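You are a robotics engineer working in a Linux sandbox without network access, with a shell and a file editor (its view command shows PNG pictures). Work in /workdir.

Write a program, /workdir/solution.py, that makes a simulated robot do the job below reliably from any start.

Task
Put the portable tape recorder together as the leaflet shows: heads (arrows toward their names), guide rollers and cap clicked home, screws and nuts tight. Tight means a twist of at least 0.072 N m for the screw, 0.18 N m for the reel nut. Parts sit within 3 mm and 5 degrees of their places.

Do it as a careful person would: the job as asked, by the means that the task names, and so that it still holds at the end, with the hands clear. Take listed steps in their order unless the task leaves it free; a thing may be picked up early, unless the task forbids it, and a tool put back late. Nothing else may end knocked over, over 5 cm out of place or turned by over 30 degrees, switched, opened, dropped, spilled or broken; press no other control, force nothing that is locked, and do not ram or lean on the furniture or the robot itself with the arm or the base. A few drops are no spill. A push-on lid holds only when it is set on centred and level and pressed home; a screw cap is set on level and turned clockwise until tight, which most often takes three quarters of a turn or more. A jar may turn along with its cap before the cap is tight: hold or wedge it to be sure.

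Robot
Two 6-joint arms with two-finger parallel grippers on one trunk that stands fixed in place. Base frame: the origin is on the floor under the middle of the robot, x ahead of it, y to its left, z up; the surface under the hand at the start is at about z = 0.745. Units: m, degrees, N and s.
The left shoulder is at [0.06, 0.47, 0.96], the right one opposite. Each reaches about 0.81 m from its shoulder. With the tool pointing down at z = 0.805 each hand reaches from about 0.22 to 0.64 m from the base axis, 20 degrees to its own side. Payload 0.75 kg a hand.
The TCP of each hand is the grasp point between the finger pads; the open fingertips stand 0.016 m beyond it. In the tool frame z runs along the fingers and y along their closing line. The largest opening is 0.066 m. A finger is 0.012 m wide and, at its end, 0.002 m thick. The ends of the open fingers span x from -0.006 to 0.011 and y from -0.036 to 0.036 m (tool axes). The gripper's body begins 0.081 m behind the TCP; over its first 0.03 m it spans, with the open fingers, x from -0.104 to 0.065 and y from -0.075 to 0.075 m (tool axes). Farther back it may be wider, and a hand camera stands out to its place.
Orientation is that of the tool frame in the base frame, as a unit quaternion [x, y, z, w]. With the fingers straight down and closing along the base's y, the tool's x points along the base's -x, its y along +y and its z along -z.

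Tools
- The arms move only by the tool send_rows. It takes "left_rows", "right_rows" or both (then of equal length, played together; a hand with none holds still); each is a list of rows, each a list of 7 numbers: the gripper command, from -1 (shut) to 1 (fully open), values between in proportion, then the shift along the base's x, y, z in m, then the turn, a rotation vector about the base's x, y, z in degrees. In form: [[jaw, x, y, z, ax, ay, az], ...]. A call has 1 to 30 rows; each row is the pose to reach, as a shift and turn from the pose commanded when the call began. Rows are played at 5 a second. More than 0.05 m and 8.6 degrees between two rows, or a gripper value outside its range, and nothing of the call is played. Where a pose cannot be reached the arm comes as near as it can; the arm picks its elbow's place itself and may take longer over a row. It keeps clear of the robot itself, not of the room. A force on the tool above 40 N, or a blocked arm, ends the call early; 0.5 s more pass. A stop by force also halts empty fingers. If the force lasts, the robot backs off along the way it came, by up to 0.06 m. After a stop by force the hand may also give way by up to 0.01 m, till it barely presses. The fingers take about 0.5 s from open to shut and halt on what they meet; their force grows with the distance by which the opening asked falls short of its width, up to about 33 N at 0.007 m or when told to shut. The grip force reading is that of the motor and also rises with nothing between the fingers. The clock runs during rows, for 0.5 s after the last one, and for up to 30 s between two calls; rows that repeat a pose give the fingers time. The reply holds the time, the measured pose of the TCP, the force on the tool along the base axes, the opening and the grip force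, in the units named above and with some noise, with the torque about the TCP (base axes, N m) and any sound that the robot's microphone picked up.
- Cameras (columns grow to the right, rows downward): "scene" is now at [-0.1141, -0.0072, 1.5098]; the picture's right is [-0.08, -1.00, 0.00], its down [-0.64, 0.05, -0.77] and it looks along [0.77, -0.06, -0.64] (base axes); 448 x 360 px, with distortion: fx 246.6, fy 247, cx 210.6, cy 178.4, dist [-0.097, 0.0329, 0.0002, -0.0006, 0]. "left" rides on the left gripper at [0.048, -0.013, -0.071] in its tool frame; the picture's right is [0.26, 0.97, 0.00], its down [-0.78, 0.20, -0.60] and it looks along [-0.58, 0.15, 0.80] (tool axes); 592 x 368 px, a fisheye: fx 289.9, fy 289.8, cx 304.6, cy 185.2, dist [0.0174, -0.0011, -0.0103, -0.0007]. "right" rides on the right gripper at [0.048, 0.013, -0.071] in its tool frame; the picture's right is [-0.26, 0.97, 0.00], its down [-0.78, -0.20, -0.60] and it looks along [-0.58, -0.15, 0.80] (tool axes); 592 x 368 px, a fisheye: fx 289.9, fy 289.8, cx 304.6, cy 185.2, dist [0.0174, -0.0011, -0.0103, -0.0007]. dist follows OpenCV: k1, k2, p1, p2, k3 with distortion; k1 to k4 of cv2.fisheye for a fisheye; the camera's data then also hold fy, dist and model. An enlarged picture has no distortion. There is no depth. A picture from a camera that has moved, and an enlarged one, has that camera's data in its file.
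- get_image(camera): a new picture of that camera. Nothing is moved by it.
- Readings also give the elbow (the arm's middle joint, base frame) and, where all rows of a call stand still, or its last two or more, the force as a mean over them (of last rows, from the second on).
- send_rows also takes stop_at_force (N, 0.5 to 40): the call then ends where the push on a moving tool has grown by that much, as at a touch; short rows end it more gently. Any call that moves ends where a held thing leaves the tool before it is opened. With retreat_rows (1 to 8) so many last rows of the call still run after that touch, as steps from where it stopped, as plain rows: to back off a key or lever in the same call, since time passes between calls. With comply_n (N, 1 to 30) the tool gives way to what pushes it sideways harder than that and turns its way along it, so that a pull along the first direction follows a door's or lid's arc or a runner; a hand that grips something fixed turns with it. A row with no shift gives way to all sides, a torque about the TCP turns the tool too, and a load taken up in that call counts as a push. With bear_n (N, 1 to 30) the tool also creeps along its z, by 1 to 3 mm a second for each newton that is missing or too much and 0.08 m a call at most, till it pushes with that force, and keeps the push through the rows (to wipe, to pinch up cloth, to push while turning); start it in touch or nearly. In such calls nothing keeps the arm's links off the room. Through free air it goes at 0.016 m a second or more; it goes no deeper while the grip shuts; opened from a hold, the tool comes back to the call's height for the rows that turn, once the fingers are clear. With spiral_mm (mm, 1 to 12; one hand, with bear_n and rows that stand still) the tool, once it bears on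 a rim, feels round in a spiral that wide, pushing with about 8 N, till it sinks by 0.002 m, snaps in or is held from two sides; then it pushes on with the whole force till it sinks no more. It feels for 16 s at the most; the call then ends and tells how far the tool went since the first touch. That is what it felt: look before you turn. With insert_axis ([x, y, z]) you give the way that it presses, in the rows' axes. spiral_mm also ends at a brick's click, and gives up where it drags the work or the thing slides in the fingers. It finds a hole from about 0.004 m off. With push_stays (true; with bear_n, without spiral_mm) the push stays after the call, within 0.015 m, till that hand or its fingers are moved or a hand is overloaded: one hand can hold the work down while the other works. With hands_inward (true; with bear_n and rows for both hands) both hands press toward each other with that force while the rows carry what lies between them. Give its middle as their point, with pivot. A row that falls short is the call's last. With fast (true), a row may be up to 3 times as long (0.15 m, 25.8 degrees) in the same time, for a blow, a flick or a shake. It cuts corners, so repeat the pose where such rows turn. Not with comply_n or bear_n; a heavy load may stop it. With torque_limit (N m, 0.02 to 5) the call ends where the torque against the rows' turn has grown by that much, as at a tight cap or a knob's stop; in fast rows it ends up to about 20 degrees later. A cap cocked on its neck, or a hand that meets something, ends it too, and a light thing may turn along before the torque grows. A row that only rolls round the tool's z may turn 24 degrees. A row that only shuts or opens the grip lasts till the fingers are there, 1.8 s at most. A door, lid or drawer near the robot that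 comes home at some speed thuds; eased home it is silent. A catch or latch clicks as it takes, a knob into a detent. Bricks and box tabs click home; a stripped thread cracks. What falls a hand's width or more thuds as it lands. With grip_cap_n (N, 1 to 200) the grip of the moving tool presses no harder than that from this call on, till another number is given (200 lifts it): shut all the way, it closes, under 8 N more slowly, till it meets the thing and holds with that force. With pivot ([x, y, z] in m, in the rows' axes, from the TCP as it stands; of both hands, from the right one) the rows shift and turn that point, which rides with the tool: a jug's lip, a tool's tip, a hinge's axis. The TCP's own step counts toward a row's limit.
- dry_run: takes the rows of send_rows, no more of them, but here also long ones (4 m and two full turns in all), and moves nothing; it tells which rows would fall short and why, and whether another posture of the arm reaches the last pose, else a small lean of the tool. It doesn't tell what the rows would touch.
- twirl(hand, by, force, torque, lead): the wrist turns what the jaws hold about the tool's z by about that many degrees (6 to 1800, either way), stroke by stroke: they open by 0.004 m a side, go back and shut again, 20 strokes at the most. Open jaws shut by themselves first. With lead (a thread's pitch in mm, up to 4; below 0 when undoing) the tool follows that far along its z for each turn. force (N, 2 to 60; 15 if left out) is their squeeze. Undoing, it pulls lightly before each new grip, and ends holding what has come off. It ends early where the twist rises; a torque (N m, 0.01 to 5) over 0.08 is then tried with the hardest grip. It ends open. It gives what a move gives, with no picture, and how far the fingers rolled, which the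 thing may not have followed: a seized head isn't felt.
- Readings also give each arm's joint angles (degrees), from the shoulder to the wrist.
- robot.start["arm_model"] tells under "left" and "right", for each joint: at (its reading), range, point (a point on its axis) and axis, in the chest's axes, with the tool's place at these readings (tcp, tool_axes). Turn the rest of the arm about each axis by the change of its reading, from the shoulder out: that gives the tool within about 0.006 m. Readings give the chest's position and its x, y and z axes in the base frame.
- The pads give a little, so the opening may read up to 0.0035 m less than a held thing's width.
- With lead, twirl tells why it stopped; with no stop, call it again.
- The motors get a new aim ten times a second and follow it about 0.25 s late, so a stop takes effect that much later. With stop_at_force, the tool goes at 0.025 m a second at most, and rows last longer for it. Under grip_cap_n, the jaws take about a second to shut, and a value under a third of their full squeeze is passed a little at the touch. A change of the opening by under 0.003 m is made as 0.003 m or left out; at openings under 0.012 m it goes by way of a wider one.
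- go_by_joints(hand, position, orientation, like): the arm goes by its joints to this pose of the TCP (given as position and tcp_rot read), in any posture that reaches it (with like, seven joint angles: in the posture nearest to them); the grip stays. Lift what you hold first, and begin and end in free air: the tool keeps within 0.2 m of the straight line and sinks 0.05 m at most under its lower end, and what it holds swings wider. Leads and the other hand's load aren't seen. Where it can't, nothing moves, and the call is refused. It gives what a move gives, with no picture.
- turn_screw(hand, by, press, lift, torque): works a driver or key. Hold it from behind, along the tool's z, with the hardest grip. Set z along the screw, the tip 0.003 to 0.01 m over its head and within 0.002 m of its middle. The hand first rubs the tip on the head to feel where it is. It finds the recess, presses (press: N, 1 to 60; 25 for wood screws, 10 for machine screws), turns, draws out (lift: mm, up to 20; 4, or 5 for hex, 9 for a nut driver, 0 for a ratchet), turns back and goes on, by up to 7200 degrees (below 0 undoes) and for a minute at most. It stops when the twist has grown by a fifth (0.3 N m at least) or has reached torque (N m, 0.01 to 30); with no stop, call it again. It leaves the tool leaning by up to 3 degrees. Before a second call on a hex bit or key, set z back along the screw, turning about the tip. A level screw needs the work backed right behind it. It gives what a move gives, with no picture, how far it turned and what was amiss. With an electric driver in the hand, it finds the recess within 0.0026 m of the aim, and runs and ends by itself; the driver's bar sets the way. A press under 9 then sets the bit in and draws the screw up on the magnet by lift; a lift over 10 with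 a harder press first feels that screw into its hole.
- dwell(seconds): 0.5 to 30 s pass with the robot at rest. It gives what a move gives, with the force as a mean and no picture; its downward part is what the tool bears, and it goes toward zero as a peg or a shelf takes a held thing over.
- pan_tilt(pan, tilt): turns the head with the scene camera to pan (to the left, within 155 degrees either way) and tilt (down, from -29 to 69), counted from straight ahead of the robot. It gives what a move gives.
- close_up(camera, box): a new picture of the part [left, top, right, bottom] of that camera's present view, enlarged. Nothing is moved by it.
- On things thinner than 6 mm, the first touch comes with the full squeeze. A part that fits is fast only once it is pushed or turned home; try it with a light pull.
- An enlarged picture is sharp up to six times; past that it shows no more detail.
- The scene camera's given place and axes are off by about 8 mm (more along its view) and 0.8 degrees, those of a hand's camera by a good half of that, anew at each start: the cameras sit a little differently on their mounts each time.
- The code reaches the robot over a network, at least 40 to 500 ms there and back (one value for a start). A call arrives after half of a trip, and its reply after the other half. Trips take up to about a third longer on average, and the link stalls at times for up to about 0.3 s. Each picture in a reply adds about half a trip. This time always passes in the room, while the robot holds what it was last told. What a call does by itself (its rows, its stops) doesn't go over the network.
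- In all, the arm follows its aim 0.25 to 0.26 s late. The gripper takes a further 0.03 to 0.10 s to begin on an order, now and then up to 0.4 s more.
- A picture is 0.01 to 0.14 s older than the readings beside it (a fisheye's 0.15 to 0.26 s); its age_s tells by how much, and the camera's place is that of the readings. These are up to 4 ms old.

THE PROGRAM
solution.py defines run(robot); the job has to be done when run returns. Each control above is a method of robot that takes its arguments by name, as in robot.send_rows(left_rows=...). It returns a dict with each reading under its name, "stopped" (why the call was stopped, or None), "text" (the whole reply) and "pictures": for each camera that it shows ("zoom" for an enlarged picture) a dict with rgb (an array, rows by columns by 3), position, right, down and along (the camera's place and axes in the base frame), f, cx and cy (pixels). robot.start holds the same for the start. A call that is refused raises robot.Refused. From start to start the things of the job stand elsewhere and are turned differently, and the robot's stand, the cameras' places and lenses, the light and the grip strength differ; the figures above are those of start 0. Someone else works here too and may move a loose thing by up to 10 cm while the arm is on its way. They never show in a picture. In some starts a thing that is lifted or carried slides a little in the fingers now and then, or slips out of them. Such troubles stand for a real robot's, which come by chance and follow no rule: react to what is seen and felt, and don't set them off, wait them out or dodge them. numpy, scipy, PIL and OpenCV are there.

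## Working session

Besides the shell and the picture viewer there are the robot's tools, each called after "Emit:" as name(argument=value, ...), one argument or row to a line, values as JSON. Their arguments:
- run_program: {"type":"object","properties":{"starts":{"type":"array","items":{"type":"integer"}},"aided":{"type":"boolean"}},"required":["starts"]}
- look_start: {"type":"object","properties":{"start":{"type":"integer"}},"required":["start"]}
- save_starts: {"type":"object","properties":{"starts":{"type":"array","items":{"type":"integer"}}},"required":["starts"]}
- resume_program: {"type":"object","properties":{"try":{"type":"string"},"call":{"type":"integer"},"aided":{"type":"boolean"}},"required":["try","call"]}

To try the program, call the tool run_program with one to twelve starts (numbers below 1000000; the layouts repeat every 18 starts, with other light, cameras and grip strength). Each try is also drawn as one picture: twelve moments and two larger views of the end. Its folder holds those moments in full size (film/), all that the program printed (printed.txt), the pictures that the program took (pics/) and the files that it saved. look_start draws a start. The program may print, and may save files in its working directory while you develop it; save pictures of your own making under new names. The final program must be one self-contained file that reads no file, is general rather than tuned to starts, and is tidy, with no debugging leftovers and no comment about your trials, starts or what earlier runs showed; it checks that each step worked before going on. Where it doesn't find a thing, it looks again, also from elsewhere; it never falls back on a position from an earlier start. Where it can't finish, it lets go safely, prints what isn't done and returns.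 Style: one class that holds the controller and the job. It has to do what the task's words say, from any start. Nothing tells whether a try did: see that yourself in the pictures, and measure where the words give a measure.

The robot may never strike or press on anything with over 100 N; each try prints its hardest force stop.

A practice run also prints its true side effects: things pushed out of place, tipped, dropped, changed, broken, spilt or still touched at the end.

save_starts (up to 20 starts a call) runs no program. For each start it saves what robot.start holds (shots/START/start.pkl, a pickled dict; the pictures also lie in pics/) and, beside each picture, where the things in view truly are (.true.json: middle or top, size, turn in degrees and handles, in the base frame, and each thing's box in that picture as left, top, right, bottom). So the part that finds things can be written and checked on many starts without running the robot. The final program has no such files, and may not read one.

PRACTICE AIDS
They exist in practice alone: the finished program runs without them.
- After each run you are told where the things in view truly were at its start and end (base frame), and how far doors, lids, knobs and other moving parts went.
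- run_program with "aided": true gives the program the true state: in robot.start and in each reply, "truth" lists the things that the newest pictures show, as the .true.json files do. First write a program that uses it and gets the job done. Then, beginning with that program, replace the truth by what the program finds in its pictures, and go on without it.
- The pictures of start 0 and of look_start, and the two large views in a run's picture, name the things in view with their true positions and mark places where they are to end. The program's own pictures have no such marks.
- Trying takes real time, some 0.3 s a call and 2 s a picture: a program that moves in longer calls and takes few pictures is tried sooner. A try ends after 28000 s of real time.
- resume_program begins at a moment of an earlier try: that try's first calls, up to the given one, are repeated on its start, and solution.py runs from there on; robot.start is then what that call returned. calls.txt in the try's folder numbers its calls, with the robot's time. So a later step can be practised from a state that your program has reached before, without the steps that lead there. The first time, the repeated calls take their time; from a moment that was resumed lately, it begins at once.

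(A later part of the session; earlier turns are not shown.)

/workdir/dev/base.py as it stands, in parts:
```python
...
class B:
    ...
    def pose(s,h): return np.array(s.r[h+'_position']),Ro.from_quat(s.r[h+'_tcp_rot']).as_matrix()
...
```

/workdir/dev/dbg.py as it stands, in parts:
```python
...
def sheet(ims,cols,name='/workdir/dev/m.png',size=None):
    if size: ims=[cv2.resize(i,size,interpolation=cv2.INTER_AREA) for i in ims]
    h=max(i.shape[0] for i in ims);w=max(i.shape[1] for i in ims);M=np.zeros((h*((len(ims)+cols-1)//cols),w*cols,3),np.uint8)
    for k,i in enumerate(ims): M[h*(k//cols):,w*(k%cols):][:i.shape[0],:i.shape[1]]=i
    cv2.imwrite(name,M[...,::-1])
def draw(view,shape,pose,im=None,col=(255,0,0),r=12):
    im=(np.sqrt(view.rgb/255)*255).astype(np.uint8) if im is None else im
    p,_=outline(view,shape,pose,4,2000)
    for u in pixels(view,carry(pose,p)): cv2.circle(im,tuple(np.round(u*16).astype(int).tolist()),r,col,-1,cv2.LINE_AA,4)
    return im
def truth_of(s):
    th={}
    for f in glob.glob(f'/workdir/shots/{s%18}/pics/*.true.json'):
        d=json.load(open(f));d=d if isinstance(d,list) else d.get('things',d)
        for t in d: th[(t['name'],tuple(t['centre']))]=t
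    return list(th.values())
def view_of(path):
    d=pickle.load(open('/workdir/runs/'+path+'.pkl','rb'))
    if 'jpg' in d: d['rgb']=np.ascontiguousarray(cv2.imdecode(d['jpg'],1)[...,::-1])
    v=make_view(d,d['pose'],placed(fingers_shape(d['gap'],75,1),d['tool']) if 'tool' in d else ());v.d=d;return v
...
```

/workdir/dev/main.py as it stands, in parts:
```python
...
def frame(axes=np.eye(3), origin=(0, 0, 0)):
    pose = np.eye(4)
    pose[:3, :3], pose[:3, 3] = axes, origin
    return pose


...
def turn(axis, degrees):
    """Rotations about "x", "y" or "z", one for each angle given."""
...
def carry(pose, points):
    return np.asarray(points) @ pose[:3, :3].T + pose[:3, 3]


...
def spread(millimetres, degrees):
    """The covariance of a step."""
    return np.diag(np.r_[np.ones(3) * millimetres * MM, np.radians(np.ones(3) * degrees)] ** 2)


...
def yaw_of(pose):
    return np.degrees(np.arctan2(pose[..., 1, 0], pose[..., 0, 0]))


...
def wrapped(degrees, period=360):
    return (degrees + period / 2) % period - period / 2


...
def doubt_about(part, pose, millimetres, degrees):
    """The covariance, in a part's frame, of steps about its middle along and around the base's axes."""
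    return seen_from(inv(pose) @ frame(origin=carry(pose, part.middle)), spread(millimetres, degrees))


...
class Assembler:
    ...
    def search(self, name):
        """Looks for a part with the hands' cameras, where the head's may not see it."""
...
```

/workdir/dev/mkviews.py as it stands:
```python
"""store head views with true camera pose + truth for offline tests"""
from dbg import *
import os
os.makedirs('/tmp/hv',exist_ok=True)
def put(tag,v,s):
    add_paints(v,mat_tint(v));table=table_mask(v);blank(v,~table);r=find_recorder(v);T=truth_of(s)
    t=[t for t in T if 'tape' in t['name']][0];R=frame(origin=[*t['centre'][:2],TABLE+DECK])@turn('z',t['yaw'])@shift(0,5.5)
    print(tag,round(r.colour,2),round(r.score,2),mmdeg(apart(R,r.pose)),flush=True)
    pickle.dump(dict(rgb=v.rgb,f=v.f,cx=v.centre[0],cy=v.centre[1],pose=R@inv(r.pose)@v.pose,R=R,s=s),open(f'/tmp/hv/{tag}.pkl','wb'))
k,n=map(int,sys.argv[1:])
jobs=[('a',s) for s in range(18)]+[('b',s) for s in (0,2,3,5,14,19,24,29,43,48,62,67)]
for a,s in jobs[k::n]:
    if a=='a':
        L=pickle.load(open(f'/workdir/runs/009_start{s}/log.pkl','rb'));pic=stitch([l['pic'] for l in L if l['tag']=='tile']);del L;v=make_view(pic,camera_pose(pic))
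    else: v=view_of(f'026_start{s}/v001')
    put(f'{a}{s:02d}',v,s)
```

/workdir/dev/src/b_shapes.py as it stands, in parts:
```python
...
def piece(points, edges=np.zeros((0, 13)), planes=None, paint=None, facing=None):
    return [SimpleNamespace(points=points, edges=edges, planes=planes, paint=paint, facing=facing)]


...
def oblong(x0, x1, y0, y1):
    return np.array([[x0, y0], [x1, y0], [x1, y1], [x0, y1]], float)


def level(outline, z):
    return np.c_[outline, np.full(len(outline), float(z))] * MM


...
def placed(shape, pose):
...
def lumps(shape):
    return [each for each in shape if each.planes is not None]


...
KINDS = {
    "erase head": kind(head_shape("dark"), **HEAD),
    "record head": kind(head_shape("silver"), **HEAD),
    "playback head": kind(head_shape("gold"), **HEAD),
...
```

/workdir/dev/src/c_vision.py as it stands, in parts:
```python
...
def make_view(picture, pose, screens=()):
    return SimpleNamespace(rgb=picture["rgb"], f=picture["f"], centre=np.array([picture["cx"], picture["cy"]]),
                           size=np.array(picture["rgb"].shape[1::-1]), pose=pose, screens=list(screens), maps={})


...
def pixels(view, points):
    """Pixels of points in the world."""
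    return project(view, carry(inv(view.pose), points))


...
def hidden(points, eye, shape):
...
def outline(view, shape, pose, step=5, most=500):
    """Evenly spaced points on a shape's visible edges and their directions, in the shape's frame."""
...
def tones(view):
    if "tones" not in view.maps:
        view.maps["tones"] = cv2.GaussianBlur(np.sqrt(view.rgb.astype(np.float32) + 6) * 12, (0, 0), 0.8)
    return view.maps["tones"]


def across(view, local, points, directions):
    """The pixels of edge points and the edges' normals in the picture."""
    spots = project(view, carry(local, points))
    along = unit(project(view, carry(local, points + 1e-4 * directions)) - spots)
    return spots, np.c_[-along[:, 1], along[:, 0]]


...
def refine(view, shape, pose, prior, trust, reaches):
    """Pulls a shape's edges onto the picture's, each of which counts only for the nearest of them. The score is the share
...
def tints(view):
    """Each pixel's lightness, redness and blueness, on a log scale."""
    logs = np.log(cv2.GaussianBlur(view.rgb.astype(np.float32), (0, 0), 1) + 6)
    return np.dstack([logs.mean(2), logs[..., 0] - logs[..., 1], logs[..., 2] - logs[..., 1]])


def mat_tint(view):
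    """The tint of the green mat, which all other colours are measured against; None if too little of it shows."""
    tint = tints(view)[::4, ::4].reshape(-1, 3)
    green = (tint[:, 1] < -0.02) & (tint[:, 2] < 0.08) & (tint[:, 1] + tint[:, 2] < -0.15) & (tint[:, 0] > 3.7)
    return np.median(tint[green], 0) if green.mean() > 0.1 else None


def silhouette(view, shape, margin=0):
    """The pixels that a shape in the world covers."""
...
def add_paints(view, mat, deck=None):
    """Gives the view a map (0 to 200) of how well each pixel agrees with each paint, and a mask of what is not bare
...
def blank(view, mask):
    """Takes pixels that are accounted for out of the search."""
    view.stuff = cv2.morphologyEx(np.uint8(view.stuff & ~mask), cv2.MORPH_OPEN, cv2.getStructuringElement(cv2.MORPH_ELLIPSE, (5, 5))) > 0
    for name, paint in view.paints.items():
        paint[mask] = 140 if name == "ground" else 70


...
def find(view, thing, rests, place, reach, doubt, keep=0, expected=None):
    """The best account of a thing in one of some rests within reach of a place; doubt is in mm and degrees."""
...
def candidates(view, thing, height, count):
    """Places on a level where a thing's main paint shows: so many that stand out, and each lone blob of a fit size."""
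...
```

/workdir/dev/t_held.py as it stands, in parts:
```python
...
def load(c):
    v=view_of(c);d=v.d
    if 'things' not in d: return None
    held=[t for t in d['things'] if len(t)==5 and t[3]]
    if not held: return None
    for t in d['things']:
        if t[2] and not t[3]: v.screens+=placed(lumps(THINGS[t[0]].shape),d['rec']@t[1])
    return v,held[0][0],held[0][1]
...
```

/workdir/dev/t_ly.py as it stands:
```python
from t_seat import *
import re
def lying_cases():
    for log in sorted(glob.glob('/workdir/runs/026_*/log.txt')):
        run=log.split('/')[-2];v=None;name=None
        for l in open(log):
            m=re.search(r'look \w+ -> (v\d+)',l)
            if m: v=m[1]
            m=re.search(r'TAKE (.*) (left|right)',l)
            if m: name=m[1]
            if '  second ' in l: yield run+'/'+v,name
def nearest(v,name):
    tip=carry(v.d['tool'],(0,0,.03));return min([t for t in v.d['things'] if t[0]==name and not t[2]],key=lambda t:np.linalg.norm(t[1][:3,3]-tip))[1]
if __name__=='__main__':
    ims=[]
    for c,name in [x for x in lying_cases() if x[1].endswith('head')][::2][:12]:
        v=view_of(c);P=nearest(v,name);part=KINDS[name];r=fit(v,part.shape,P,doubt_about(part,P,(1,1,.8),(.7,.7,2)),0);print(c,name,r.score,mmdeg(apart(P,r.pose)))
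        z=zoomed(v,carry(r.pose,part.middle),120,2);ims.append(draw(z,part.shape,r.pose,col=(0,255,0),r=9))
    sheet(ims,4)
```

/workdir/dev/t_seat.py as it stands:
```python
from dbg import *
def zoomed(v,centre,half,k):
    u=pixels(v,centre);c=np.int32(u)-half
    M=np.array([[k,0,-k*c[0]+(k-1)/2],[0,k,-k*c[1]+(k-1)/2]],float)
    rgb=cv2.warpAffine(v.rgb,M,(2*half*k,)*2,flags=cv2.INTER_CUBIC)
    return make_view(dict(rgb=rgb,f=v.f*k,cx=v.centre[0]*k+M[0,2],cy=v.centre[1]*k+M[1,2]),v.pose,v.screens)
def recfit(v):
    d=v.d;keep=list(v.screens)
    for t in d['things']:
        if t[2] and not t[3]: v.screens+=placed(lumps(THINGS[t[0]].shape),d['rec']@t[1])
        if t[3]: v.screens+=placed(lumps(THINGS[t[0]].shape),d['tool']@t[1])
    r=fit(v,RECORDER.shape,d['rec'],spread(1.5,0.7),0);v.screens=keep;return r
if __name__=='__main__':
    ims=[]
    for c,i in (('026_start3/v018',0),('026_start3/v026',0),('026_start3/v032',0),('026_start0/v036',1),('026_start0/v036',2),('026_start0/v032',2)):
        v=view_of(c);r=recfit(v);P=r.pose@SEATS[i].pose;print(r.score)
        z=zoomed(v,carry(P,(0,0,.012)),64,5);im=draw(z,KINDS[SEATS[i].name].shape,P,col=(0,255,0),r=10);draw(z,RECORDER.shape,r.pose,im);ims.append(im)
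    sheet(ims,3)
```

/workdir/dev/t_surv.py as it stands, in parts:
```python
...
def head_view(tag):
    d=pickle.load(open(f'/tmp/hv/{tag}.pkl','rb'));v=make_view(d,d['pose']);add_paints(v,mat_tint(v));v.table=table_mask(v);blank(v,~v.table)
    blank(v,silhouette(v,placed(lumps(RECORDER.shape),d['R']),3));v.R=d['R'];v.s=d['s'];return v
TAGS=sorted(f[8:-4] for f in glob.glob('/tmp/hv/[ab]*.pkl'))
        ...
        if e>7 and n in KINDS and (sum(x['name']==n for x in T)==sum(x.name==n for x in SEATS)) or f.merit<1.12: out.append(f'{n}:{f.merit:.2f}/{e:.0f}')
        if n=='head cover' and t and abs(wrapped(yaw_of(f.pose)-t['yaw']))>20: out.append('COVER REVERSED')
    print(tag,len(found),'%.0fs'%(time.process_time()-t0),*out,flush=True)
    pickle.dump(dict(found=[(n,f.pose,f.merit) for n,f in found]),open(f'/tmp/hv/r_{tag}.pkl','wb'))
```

```bash
cd /workdir/dev; ls /workdir/runs/*/log.pkl | tr '\n' ' ' | sed 's#/workdir/runs/##g; s#/log.pkl##g'; sed -i "s/jobs=\[('a',s) for s in range(18)\]+/jobs=/" mkviews.py; export OMP_NUM_THREADS=1 OPENBLAS_NUM_THREADS=1; for k in 0 1; do python3 mkviews.py $k 2 > /tmp/mk$k.txt 2>&1 & done; wait; cat /tmp/mk[01].txt | sort; ls /workdir/runs/*/*head.jpg | wc -l
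```

```text
005_start0 007_start0 007_start18 007_start36 007_start54 008_start0 008_start18 008_start36 009_start0 009_start1 009_start18 009_start2 009_start3 009_start36 009_start4 009_start5 009_start6 009_start7 009_start8 009_start9 b00 0.74 0.86 [ 6.2  7.7 21.9  0.8 -0.5 -0.5]
b02 0.74 0.81 [ 2.4 -1.  -2.8 -0.2 -0.2  0.8]
b03 0.75 0.86 [ 7.9 -3.3 -2.  -0.5  0.1 -0.9]
b05 0.76 0.83 [-5.9 -5.9 -2.2  0.   0.3  0.4]
b14 0.73 0.83 [ 9.4 -6.6  6.2 -0.3 -0.2 -1. ]
b19 0.74 0.86 [-11.3   9.4   5.9   0.9  -0.3   0.9]
b24 0.76 0.85 [23.5 15.8  2.7  0.3 -1.6  0. ]
b29 0.78 0.88 [ 23.5   4.7 -23.7  -0.8  -0.7  -0.8]
b43 0.75 0.87 [ 12.6  -8.6 -13.4  -0.7  -0.9   0.4]
b48 0.79 0.83 [-9.9 10.6  8.9  0.3  0.3  0. ]
b62 0.74 0.84 [-0.8 -1.  -6.2  0.3 -0.1  0.3]
b67 0.73 0.85 [  2.8   0.9 -11.2  -0.7   0.4   0.4]
27
```

```bash
cd /workdir/dev; export OMP_NUM_THREADS=1 OPENBLAS_NUM_THREADS=1; for k in 0 1; do python3 t_surv.py $k 2 b00 b02 b03 b05 b14 b19 b24 b29 b43 b48 b62 b67 > /tmp/sv$k.txt 2>&1 & done; wait; cat /tmp/sv[01].txt | sort; cat > t_id.py <<'E'
from t_surv import *
from t_seat import zoomed
ims={'erase head':[],'record head':[],'head cover':[]}
for tag in TAGS:
    d=pickle.load(open(f'/tmp/hv/{tag}.pkl','rb'));v=make_view(d,d['pose']);T=truth_of(d['s']);mat=mat_tint(v);ti=tints(v)-mat
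    for n,P,m in pickle.load(open(f'/tmp/hv/r_{tag}.pkl','rb'))['found']:
        if n in('erase head','record head'):
            c=carry(P,KINDS[n].middle);t=min([t for t in T if t['name'] in ('erase head','record head')],key=lambda t:np.linalg.norm(c[:2]-t['centre'][:2]))
            if np.linalg.norm(c[:2]-t['centre'][:2])>.02: t=dict(name=n)
            z=zoomed(v,c,28,3);ims[t['name']].append((np.sqrt(z.rgb/255)*255).astype(np.uint8))
        if n=='head cover':
            z=zoomed(v,carry(P,KINDS[n].middle),150,1);im=(np.sqrt(z.rgb/255)*255).astype(np.uint8);cv2.putText(im,tag,(3,20),0,.7,(255,255,0),2);ims[n].append(im[30:270])
sheet(ims['erase head'][:11]+ims['record head'][:11]+ims['erase head'][11:]+ims['record head'][11:],11);sheet([i for i in ims['head cover']],6,'/workdir/dev/m2.png')
E
python3 t_id.py
```

```text
b00 19 28s record head:1.32/189 erase head:1.03/187
b02 19 25s head cover:1.06/1 record head:1.19/234 erase head:1.04/233
b03 19 27s COVER REVERSED
b05 19 29s head cover:1.11/1
b14 19 19s COVER REVERSED erase head:1.06/2
b19 19 17s erase head:1.10/2
b24 17 17s
b29 18 19s head cover:1.05/1 erase head:1.11/1
b43 19 21s head cover:1.07/1
b48 19 26s record head:1.26/120 erase head:1.09/121
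b62 19 20s erase head:1.09/2
b67 19 15s COVER REVERSED record head:1.25/160 erase head:0.97/160
```

View /workdir/dev/m.png

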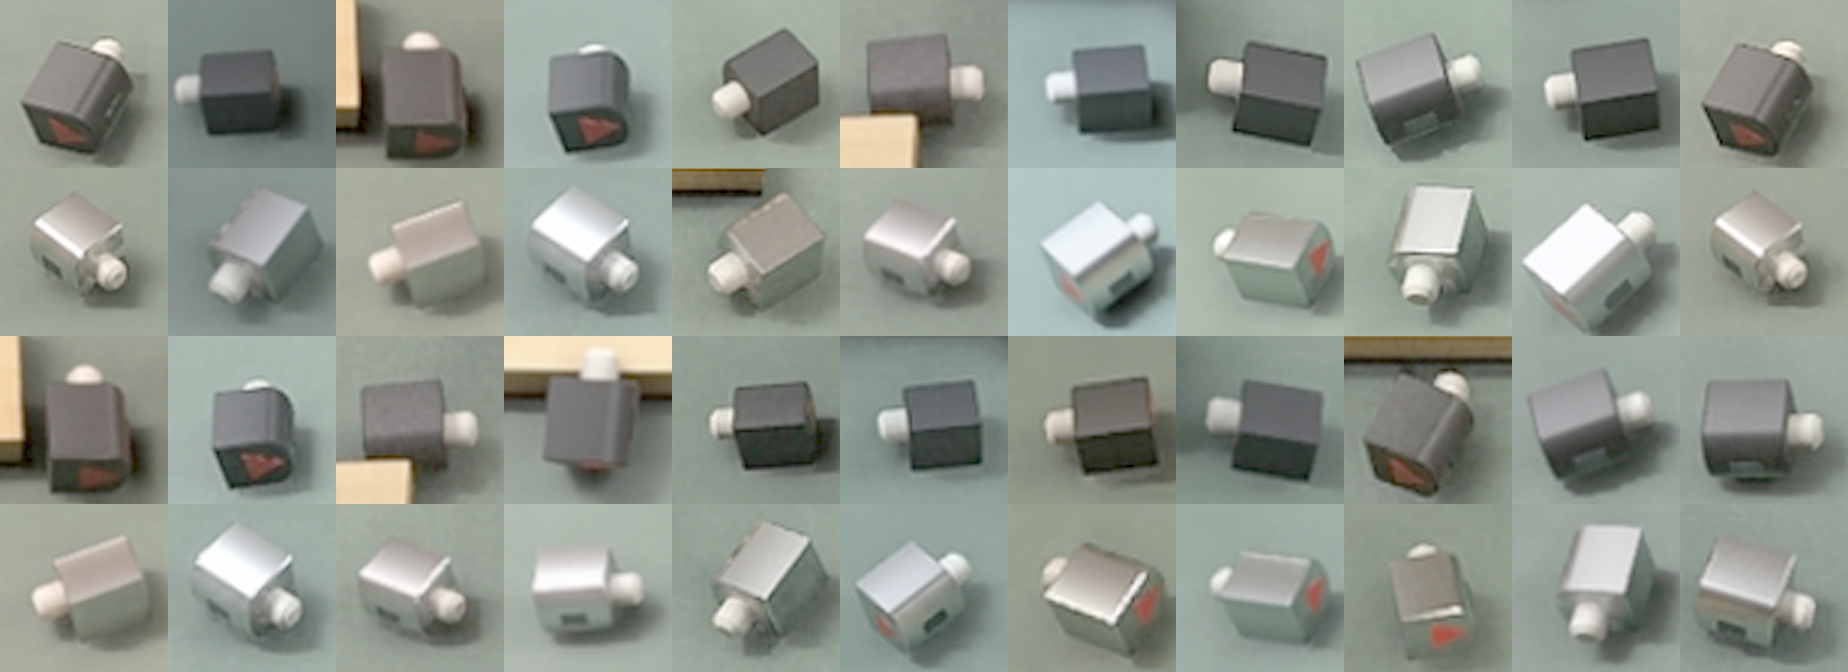

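View /workdir/dev/m2.png

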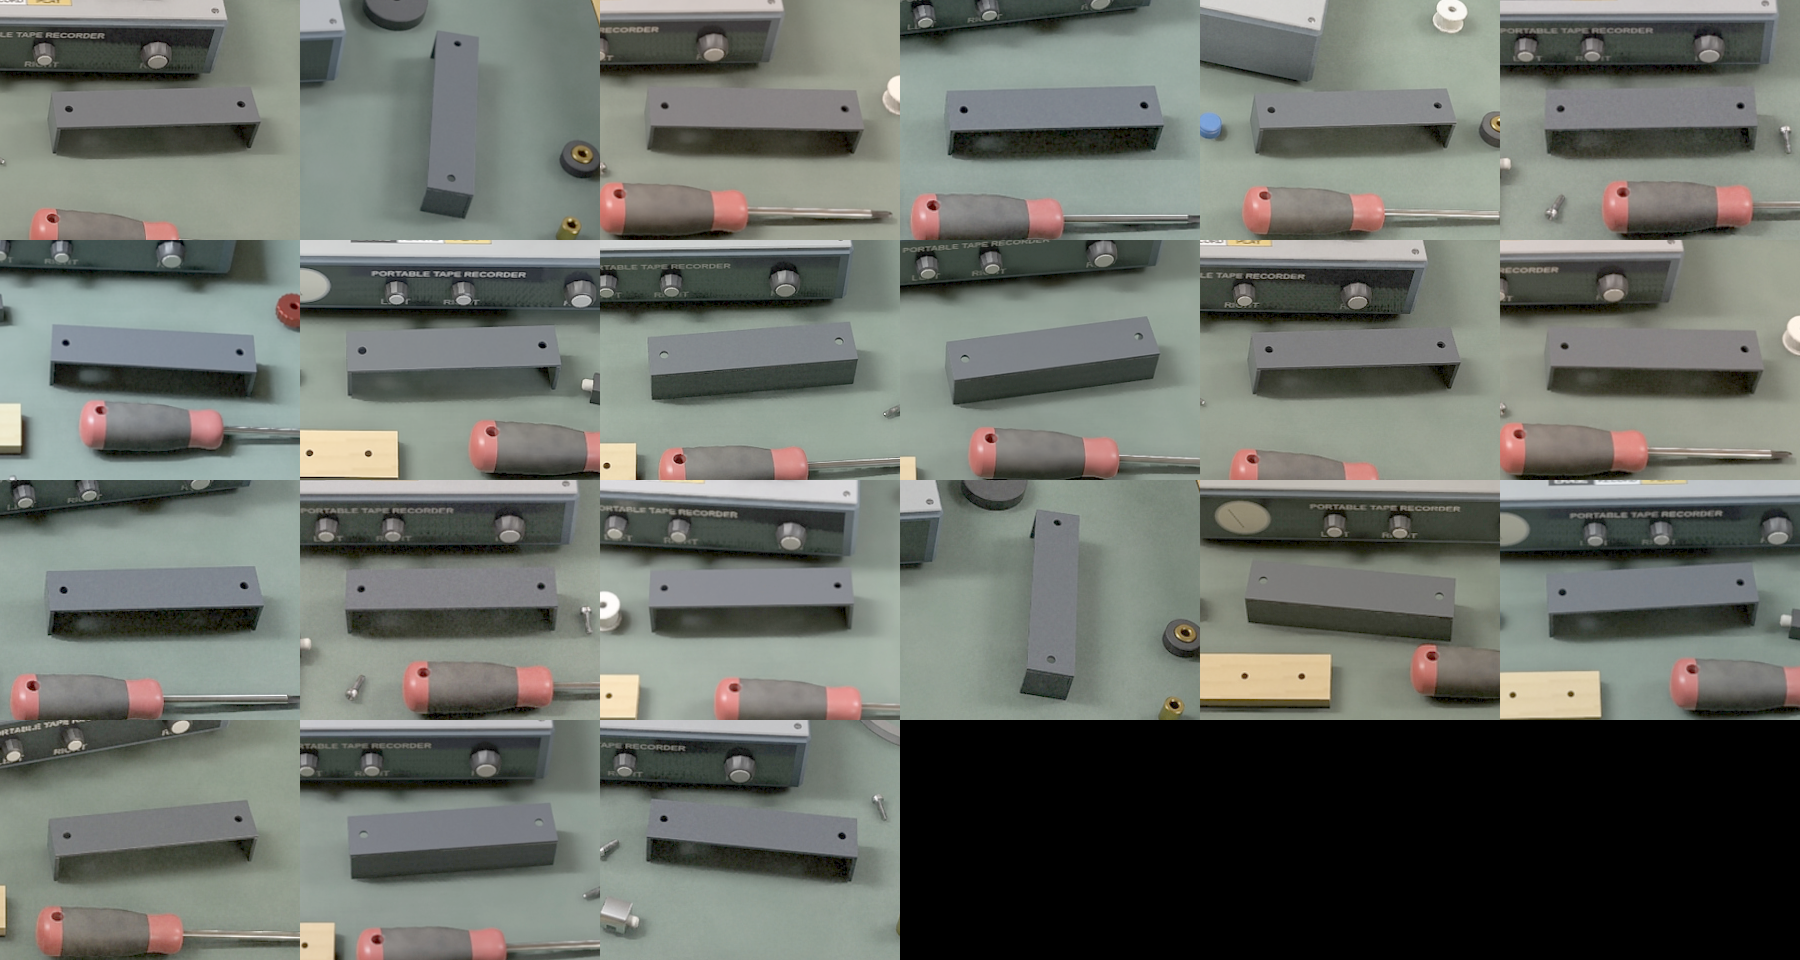

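```bash
cd /workdir/dev; cat > t_id2.py <<'E'
from t_surv import *
from t_ly import nearest
import re
def shade(v,P,mat):
    m=silhouette(v,placed(lumps(KINDS['erase head'].shape)[:1],P));m=cv2.erode(np.uint8(m),np.ones((3,3)))>0;m&=~silhouette(v,v.screens,2)
    ti=tints(v)-mat;ring=silhouette(v,placed(lumps(KINDS['erase head'].shape),P),int(np.sqrt(m.sum())))&~m
    return np.percentile(ti[m][:,0],[25,50,75]).round(2)
HEM=piece(level(oblong(-70,70,16,16.5),0),np.array([[-.07,.0165,0,.07,.0165,0,0,1,0,0,0,-1,1.]]))
def hem(v,P):
    eye=carry(inv(P),v.pose[:3,3]);back=P if eye[1]>0 else P@turn('z',180)
    f=refine(v,HEM,back,back,np.linalg.inv(spread(.5,.2)),(3,));gap=np.linalg.norm(np.diff(pixels(v,carry(back,[(0,.0165,0),(0,.0165,.031)])),axis=0))
    return back,f,abs(eye[1])-.0165,eye[2]
S={'erase head':[],'record head':[]}
for tag in TAGS:
    d=pickle.load(open(f'/tmp/hv/{tag}.pkl','rb'));v=make_view(d,d['pose']);T=truth_of(d['s']);mat=mat_tint(v);found=pickle.load(open(f'/tmp/hv/r_{tag}.pkl','rb'))['found']
    for n,P,m in found:
        if n in S:
            c=carry(P,KINDS[n].middle);t=min([t for t in T if t['name'] in S],key=lambda t:np.linalg.norm(c[:2]-t['centre'][:2]))
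            if np.linalg.norm(c[:2]-t['centre'][:2])>.02: t=dict(name=n)
            S[t['name']].append(shade(v,P,mat))
        if n=='head cover':
            t=[t for t in T if t['name']==n];back,f,y,z=hem(v,P);print(tag,'closed' if t and abs(wrapped(yaw_of(back)-t[0]['yaw']))<20 else 'open' if t else '?','%.2f'%f.score,f.points,'%.2f'%(y/z),dict(Counter([x.name for x in SEATS]+list(CLUTTER))-Counter(x[0] for x in found)),end=' | ')
print()
for k,x in S.items(): print(k,np.min(x,0),np.max(x,0))
S={'erase head':[],'record head':[]}
for log in sorted(glob.glob('/workdir/runs/02[6-9]_*/log.txt')):
    run=log.split('/')[-2];c=None
    for l in open(log):
        m=re.search(r'look \w+ -> (v\d+)',l)
        if m: c=run+'/'+m[1]
        m=re.search(r'rest (erase head|record head) (True|False)',l)
        if m:
            v=view_of(c);n=m[1];P=nearest(v,n);mat=mat_tint(v);add_paints(v,mat);blank(v,silhouette(v,v.screens));part=KINDS[n]
            f=find(v,part,part.rests+part.perches,np.r_[carry(P,part.middle)[:2],TABLE],.02,((2,2,1.5),(.5,.5,6)),0,P);print(c,n,shade(v,f.pose,mat),'%.2f %.2f'%(f.colour,f.score))
E
python3 t_id2.py
```

```text
a00 open 0.16 46 0.70 {} | a01 open 0.14 36 0.13 {} | a02 open 0.08 48 0.62 {} | a03 open 0.25 49 0.60 {} | a04 open 0.08 45 0.71 {} | a05 open 0.18 48 0.60 {} | a06 open 0.09 47 0.67 {} | a07 open 0.12 49 0.61 {} | a08 closed 0.99 47 0.62 {} | a09 closed 1.00 47 0.61 {} | b00 open 0.21 46 0.70 {} | b02 open 0.09 48 0.62 {} | b03 open 0.38 49 0.60 {} | b05 open 0.15 48 0.60 {} | b14 open 0.21 47 0.70 {} | b19 open 0.10 37 0.12 {} | b29 closed 1.00 48 0.60 {'screwdriver': 1} | b43 open 0.16 48 0.60 {} | b48 open 0.19 46 0.64 {} | b62 closed 0.97 47 0.61 {} | b67 open 0.95 48 0.64 {} | 
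erase head [-1.8  -0.89 -0.81] [-0.84 -0.08  0.05]
record head [-0.58 -0.23 -0.11] [-0.15  0.68  0.86]
026_start0/v008 erase head [-0.98 -0.9  -0.76] 0.78 0.72
026_start0/v011 erase head [-1.66 -1.44 -0.67] 0.68 0.87
026_start0/v017 record head [-0.1   0.12  0.27] 0.82 0.68
026_start0/v020 record head [-0.56 -0.38 -0.23] 0.71 0.81
026_start14/v010 erase head [-0.97 -0.93 -0.83] 0.73 0.58
026_start14/v013 erase head [-1.53 -1.49 -0.59] 0.63 0.72
026_start14/v016 erase head [-1.46 -0.98 -0.17] 0.77 0.89
026_start14/v022 record head [-0.55 -0.28  0.79] 0.75 0.66
026_start14/v025 record head [-0.37 -0.3  -0.01] 0.72 0.59
026_start2/v008 erase head [-1.12 -0.5  -0.38] 0.57 0.78
026_start2/v011 erase head [-1.65 -1.46 -0.83] 0.62 0.77
026_start2/v018 record head [0.03 0.18 0.32] 0.83 0.58
026_start2/v021 record head [-0.85 -0.41 -0.34] 0.61 0.79
026_start3/v010 erase head [-1.1  -0.78 -0.61] 0.80 0.80
026_start3/v013 erase head [-1.66 -1.57 -0.66] 0.62 0.72
026_start3/v019 record head [-0.39 -0.34 -0.23] 0.76 0.69
026_start3/v022 record head [-0.75 -0.33 -0.2 ] 0.62 0.78
026_start5/v008 erase head [-1.41 -0.79  0.04] 0.51 0.88
026_start5/v009 erase head [-0.9  -0.45 -0.32] 0.65 0.79
026_start5/v012 erase head [-0.84 -0.34  0.15] 0.49 0.56
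026_start5/v015 erase head [-0.54 -0.38 -0.32] 0.55 0.84
026_start5/v026 erase head [0.11 0.31 0.51] 0.28 0.00
```

```bash
cd /workdir/dev; cat > t_id3.py <<'E'
from t_surv import *
import re
def prof(v,P):
    eye=carry(inv(P),v.pose[:3,3]);back=P if eye[1]>0 else P@turn('z',180)
    x=np.linspace(-60,60,40);pts=carry(back,level(np.c_[x,0*x+16.5],0));ok=~hidden(pts,v.pose[:3,3],v.screens)
    spots,normals=across(v,inv(v.pose)@back,level(np.c_[x,0*x+16.5],0),np.tile((1.,0,0),(40,1)));ok&=(abs(2*spots-v.size)<v.size-30).all(1)
    if ok.sum()<12: return None
    px=np.linalg.norm(np.diff(pixels(v,carry(back,[(0,.0165,0),(0,.0165,.031)])),axis=0))
    grid=np.float32(spots[ok,None]+np.arange(-9,10)[:,None]*normals[ok,None]);p=cv2.remap(tones(v),grid,None,cv2.INTER_LINEAR).mean(2)
    rise=abs(np.median(p[:,2:]-p[:,:-2],0));bump=rise[4:-4]-np.maximum(rise[:-8],rise[8:])
    return back,rise,bump.max(),rise[4:-4][bump.argmax()],px,(abs(eye[1])-.0165)/eye[2]
for tag in TAGS:
    d=pickle.load(open(f'/tmp/hv/{tag}.pkl','rb'));v=make_view(d,d['pose']);T=truth_of(d['s']);found=pickle.load(open(f'/tmp/hv/r_{tag}.pkl','rb'))['found']
    for n,P,m in found:
        if n=='head cover':
            t=[t for t in T if t['name']==n];back,rise,b,r,px,a=prof(v,P);print(tag,'closed' if abs(wrapped(yaw_of(back)-t[0]['yaw']))<20 else 'open  ','%.1f %.1f px %.0f'%(b,r,px),rise.round().astype(int))
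for run in ('026_start0','026_start2','026_start3','026_start5','026_start14','026_start19','026_start24','026_start29','026_start43','026_start48','026_start62','026_start67'):
    T=truth_of(int(run[9:]));t=[t for t in T if t['name']=='head cover'][0];P0=frame(origin=(*t['centre'][:2],TABLE))@turn('z',t['yaw'])
    for n in range(2,9):
        try: v=view_of(f'{run}/v{n:03d}')
        except: continue
        part=KINDS['head cover']
        if len(outline(v,part.shape,P0)[0])<70: continue
        f=fit(v,part.shape,P0,doubt_about(part,P0,(8,8,3),(1,1,4)),6)
        if f.score<.55: continue
        r=prof(v,f.pose)
        if r and r[4]>9: print(run,n,'closed' if abs(wrapped(yaw_of(r[0])-t['yaw']))<20 else 'open  ','%.2f | %.1f %.1f px %.0f %.2f'%(f.score,*r[2:]),r[1].round().astype(int))
E
python3 t_id3.py
```

```text
a00 open   6.2 14.9 px 26 [ 9 14 19 18 15 11  8  6  5  3  2  1  1  1  1  1  1]
a01 open   -0.2 1.1 px 25 [ 1  1  1  1  1  1  1  1  1  1  1  1  2  7 11  8  3]
a02 open   10.5 18.3 px 24 [ 8 11 15 17 18 16 13 10  7  4  2  1  1  1  1  0  0]
a03 open   -0.1 14.8 px 24 [15 20 19 18 15 14 12  8  6  4  3  1  1  0  0  1  0]
a04 open   4.5 13.4 px 25 [ 9 14 17 18 13  9  7  5  4  3  2  1  1  1  1  0  0]
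a05 open   2.2 12.9 px 23 [11 16 20 18 13  9  6  5  3  2  2  1  1  0  0  0  0]
a06 open   12.9 21.3 px 24 [ 5  8 15 21 24 21 19 16 11  7  4  2  1  0  0  0  0]
a07 open   -1.3 0.7 px 24 [15 18 15 10  6  5  3  3  2  1  1  1  1  1  1  0  0]
a08 closed 3.7 10.9 px 24 [13 13 12 12 10  7  6  9 13 11  3  3  4  4  3  2  0]
a09 closed 15.4 19.6 px 24 [ 9  7  5  5  4  3  4 10 20 18  6  2  4  3  2  1  0]
b00 open   4.2 14.0 px 26 [10 15 19 19 14  9  7  6  4  3  2  1  1  1  1  1  1]
b02 open   10.5 18.3 px 24 [ 8 10 13 17 18 17 14 10  7  4  3  1  1  1  1  0  0]
b03 open   -1.9 14.5 px 24 [16 20 17 15 14 14 12  9  6  4  3  2  1  0  1  1  0]
b05 open   4.5 15.9 px 23 [11 14 18 19 16 11  8  4  2  2  1  0  1  1  1  0  0]
b14 open   13.5 20.7 px 25 [ 7 14 22 26 21 13  8  5  5  4  3  2  1  1  1  1  1]
b19 open   0.1 1.2 px 25 [1 1 1 1 1 1 1 1 1 1 1 1 1 5 7 4 1]
b29 closed 11.7 16.1 px 23 [ 6  7 10 11  8  4  4 11 19 16  5  2  3  3  2  2  2]
b43 open   1.7 13.7 px 23 [12 16 17 16 14 10  7  5  3  2  2  1  1  0  1  1  1]
b48 open   2.1 7.4 px 24 [5 6 7 7 7 7 7 6 5 4 3 3 2 2 1 2 2]
b62 closed 1.6 7.7 px 23 [13 14 14 12  8  6  5  7 10  8  1  3  4  4  3  1  0]
b67 open   10.2 17.5 px 24 [ 4  4  5  6  7 10 15 18 17 14 12  8  5  3  2  1  0]
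026_start0 2 closed 0.76 | 19.5 21.2 px 23 0.30 [ 1  1  1  0  1  1  3 12 21 16  3  2  2  1  1  1  5]
026_start0 4 closed 0.89 | 24.1 25.5 px 22 0.44 [ 0  0  0  0  1  0  3 15 26 18  4  1  1  1  0  0  0]
026_start0 5 closed 0.89 | 29.9 31.5 px 17 0.38 [ 0  0  1  0  1  1  4 18 31 20  1  3  2  1  0  0  0]
026_start0 7 closed 0.97 | 23.2 25.2 px 15 0.25 [ 0  1  1  0  0  0  4 16 25 14  0  2  2  1  0  1  0]
026_start2 4 closed 0.85 | 26.7 29.3 px 35 0.39 [ 0  0  0  1  1  1  4 16 29 21  3  3  3  1  0  0  0]
026_start2 5 closed 0.89 | 23.5 25.6 px 18 0.38 [ 0  0  0  1  1  2  8 20 26 17  4  1  2  2  0  0  0]
026_start2 7 closed 0.91 | 17.9 19.6 px 18 0.23 [ 0  0  0  1  1  1  5 14 20 14  4  1  2  1  1  0  0]
026_start3 2 closed 0.66 | 24.6 26.6 px 23 0.48 [ 0  0  0  0  1  1  3  9 21 27 18  5  1  2  2  1  1]
026_start3 4 closed 0.84 | 24.6 26.5 px 30 0.53 [ 1  1  1  1  1  2  6 16 26 24 10  0  2  1  1  1  0]
026_start3 5 closed 0.92 | 29.1 31.4 px 19 0.47 [ 1  1  1  1  1  1  4 18 31 23  4  3  2  2  1  1  0]
026_start3 6 closed 0.86 | 25.4 27.4 px 44 0.38 [ 1  1  1  1  1  0  2 14 27 20  4  2  2  2  1  1  0]
026_start3 7 closed 0.92 | 25.3 27.5 px 16 0.31 [ 1  1  1  1  1  1  5 19 28 16  1  3  2  1  1  0  0]
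026_start5 2 closed 0.81 | 27.2 29.1 px 25 0.39 [ 0  0  0  1  1  1  6 22 29 15  0  3  2  1  1  0  0]
026_start5 4 closed 0.86 | 28.1 30.6 px 29 0.40 [ 0  0  0  0  0  1  3 17 31 22  4  3  2  2  0  0  0]
026_start5 5 closed 0.82 | 25.1 26.8 px 15 0.36 [ 0  0  0  1  1  1  6 18 27 19  5  2  2  1  0  0  0]
026_start5 6 closed 0.94 | 24.3 26.0 px 40 0.39 [ 0  0  0  0  1  1  5 17 26 20  6  1  2  1  1  0  0]
026_start5 7 closed 0.89 | 19.8 21.6 px 11 0.22 [ 0  0  0  0  1  1  6 15 22 14  3  1  2  1  0  0  0]
026_start5 8 open   0.76 | 3.9 15.5 px 46 0.27 [12 14 16 16 16 12  8  4  2  1  1  1  0  0  0  0  0]
026_start14 2 closed 0.79 | 20.7 22.5 px 24 0.40 [ 1  1  1  1  1  1  3 11 22 23 11  1  2  2  1  0  0]
026_start14 4 closed 0.91 | 24.3 26.3 px 25 0.37 [ 0  0  0  1  0  1  5 16 26 22  8  1  2  2  1  0  0]
026_start14 5 closed 0.86 | 21.1 22.9 px 12 0.26 [ 0  1  1  1  1  1  4 14 23 20  8  0  2  1  1  0  0]
026_start14 6 closed 0.88 | 19.3 20.6 px 28 0.22 [ 1  0  0  0  0  1  5 14 21 16  5  1  1  1  0  0  0]
026_start19 5 open   0.76 | 0.3 1.5 px 30 0.63 [2 2 2 2 2 1 1 1 1 1 2 2 2 2 1 1 0]
026_start19 8 closed 0.88 | 12.0 12.9 px 18 -0.02 [ 1  1  1  1  0  6 13  6  2  2  0  0  0  0  0  0  0]
026_start24 2 closed 0.61 | 23.2 25.1 px 22 0.43 [ 0  0  1  1  1  2  4 13 25 22  8  1  2  2  0  1  1]
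026_start24 4 closed 0.88 | 27.1 29.5 px 31 0.60 [ 0  0  1  1  2  2  5 17 30 25  9  1  2  1  1  1  0]
026_start24 5 closed 0.81 | 27.4 29.5 px 21 0.52 [ 1  1  1  2  2  3 11 25 30 17  2  2  2  2  1  1  1]
026_start24 7 closed 0.86 | 24.9 26.9 px 20 0.38 [ 1  0  1  1  1  2  6 18 27 19  5  2  2  1  1  1  1]
026_start29 2 open   0.75 | -1.2 4.5 px 14 0.33 [1 1 1 1 1 1 2 2 3 3 4 4 5 5 5 6 7]
026_start29 4 open   0.70 | -0.2 4.5 px 18 0.35 [0 0 0 0 1 1 1 1 2 3 4 4 5 5 5 5 5]
026_start29 5 open   0.58 | 1.1 9.2 px 21 0.41 [0 0 0 1 1 1 2 2 3 5 6 9 9 9 9 9 8]
026_start29 6 open   0.72 | -0.5 0.6 px 33 0.46 [0 1 0 0 1 1 1 1 1 2 4 5 7 8 9 9 9]
026_start29 7 open   0.70 | 1.4 8.7 px 21 0.27 [1 1 1 1 0 1 1 2 3 4 5 7 9 9 9 8 7]
026_start29 8 closed 0.93 | 13.5 21.9 px 13 -0.02 [ 7  8  8  5  4 18 22 15  6  1  0  0  0  0  0  0  0]
026_start43 2 closed 0.88 | 19.0 20.5 px 15 0.30 [ 1  1  1  1  1  1  4 13 21 16  4  2  2  0  0  0  0]
026_start43 4 closed 0.76 | 19.1 21.0 px 19 0.33 [ 0  0  0  0  0  1  4 14 21 16  5  1  2  1  1  0  0]
026_start43 5 closed 0.87 | 22.0 23.5 px 18 0.34 [ 0  1  1  1  1  2  7 16 24 18  6  0  2  1  0  1  0]
026_start43 6 closed 0.84 | 16.6 17.7 px 37 0.23 [ 0  0  0  0  0  1  5 13 18 14  5  0  1  1  1  0  1]
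026_start43 7 closed 0.91 | 16.0 17.8 px 15 0.20 [ 1  1  0  0  0  1  5 13 18 13  4  1  2  1  0  1  3]
026_start48 2 closed 0.84 | 27.5 29.7 px 26 0.51 [ 1  1  1  1  2  2  8 24 30 16  1  3  2  2  1  0  1]
026_start48 4 closed 0.81 | 27.5 29.7 px 35 0.70 [ 1  1  1  2  2  2  5 17 30 24  7  2  2  2  1  1  1]
026_start48 5 closed 0.87 | 24.6 27.0 px 20 0.46 [ 1  1  1  1  2  2  4 15 27 21  4  2  2  2  1  1  0]
026_start48 7 closed 0.96 | 22.9 25.3 px 17 0.32 [ 1  1  1  2  2  1  4 15 25 16  2  3  2  2  1  0  0]
026_start62 2 open   0.84 | -0.7 0.6 px 26 0.45 [ 0  0  0  1  1  1  1  1  1  2  2  3  5  6  7  9 11]
026_start62 4 open   0.78 | -1.1 0.8 px 30 0.45 [ 0  1  1  1  1  1  1  1  2  3  4  5  6  7  9 13 18]
026_start62 5 open   0.75 | 0.2 1.3 px 16 0.39 [ 0  0  0  1  1  1  1  1  1  1  2  2  3  4  5  8 11]
026_start62 6 open   0.83 | -0.1 0.5 px 40 0.30 [1 1 1 1 1 0 0 0 0 1 2 2 2 2 2 2 3]
026_start62 7 open   0.87 | -1.2 0.5 px 11 0.23 [1 1 1 1 0 0 1 1 2 2 3 3 4 5 7 8 6]
026_start67 2 closed 0.85 | 17.1 18.3 px 30 0.30 [ 0  0  0  1  1  2  6 14 18 14  5  0  1  1  0  0  0]
026_start67 4 closed 0.82 | 16.9 18.2 px 30 0.30 [ 0  0  0  0  1  2  6 13 18 15  6  0  1  1  0  0  0]
026_start67 5 closed 0.91 | 27.2 28.8 px 17 0.36 [ 0  1  1  1  1  2  7 19 29 21  6  1  2  1  1  0  0]
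026_start67 6 closed 0.79 | 31.3 32.8 px 42 0.42 [ 0  1  0  1  1  2  7 20 33 26  8  1  2  1  0  0  0]
026_start67 7 closed 0.96 | 20.8 23.0 px 14 0.24 [ 0  0  1  1  1  1  6 17 23 15  3  2  2  1  0  0  0]
026_start67 8 closed 0.77 | 25.6 26.0 px 36 0.24 [ 0  0  0  0  0  1  6 19 26 17  4  1  0  1  1  1  0]
```

```bash
cd /workdir/dev; cat > t_one.py <<'E'
from t_surv import *
tag=sys.argv[1];v=head_view(tag);im=(np.sqrt(v.rgb/255)*255).astype(np.uint8);st=v.stuff.copy();T=truth_of(v.s)
im[st]=im[st]//2+np.uint8((60,0,60))
for name in sys.argv[2:]:
    th=THINGS[name]
    for place in candidates(v,th,TABLE,4):
        r=find(v,th,th.rests,place,.8*th.radius,((2,2,1),(.4,.4,6)));mask=silhouette(v,placed(lumps(th.shape),r.pose),3)
        _,blobs,stats,_=cv2.connectedComponentsWithStats(np.uint8(v.stuff));labels,counts=np.unique(blobs[mask&v.stuff],return_counts=True)
        print(name,place*1e3,'%.2f %.2f share %.2f fill %.2f'%(r.colour,r.score,counts.sum()/max(stats[labels,4].sum(),1),v.stuff[mask].mean()));draw(v,th.shape,r.pose,im,(0,255,0));cv2.circle(im,tuple(np.int32(pixels(v,place)).tolist()),5,(255,255,0),-1)
cv2.imwrite('m.png',im[...,::-1])
print([n for n,_,_ in pickle.load(open(f'/tmp/hv/r_{tag}.pkl','rb'))['found']])
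E
python3 t_one.py b24 "head cover" screwdriver; grep "things\|SURVEY\|MISHAP" ../runs/026_start24/log.txt | cut -c1-330
```

```text
head cover [638.07 262.38 745.  ] 0.49 0.11 share 0.32 fill 0.44
head cover [ 599.29 -303.4   745.  ] 0.46 0.05 share 0.00 fill 0.00
head cover [476.33 233.08 745.  ] 0.57 0.16 share 0.77 fill 0.43
head cover [450.7    9.96 745.  ] 0.53 0.39 share 1.00 fill 0.00
head cover [434.02  66.42 745.  ] 0.53 0.39 share 1.00 fill 0.00
head cover [ 408.37 -303.35  745.  ] 0.55 0.15 share 0.82 fill 0.47
head cover [410.2  258.47 745.  ] 0.55 0.14 share 0.74 fill 0.29
head cover [855.01   6.66 745.  ] 0.50 0.35 share 0.12 fill 0.89
head cover [ 848.93 -158.05  745.  ] 0.48 0.46 share 0.11 fill 0.96
screwdriver [621.69 256.93 745.  ] 0.60 0.22 share 0.82 fill 0.51
screwdriver [572.31 438.64 745.  ] 0.50 0.17 share 0.47 fill 0.35
screwdriver [463.38 228.25 745.  ] 0.59 0.20 share 0.83 fill 0.51
screwdriver [438.3    9.87 745.  ] 0.54 0.40 share 0.00 fill 0.00
screwdriver [421.98  65.12 745.  ] 0.57 0.27 share 0.72 fill 0.45
screwdriver [ 396.87 -296.79  745.  ] 0.59 0.06 share 0.77 fill 0.43
screwdriver [398.66 253.1  745.  ] 0.60 0.22 share 0.82 fill 0.51
screwdriver [835.06  11.36 745.  ] 0.52 0.16 share 0.01 fill 0.14
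screwdriver [ 829.01 -152.06  745.  ] 0.49 0.17 share 0.01 fill 0.08
['block', 'empty reel', 'empty reel', 'reel table', 'reel table', 'guide roller', 'guide roller', 'pinch roller', 'reel nut', 'reel nut', 'roller cap', 'screw', 'erase head', 'record head', 'playback head', 'capstan sleeve', 'screw']
    86   things 0.74 block:1.49 emeel:1.42 emeel:1.40 reble:1.48 reble:1.47 caeve:1.29 guler:1.34 guler:1.33 piler:1.40 renut:1.40 renut:1.33 rocap:1.34 screw:1.37 eread:1.36 plead:1.29 reead:1.34 screw:1.21
    86 SURVEY 17 rec [598.  -36.4 814.5] -91.9 err [ 0.5 -0.3  0.1 -1.5 -0.2 -1.7] [-1.8 -0.3  0.1  4.4  0.1  2. ] [-24.6 -16.1  -0.    0.   -0.    0.1] cpu 28.71 MB 298
   112   things 0.74 
   116   things 0.74 
   122   things 0.74 
   128   things 0.74 
   146   things 0.74 hever:1.16
```

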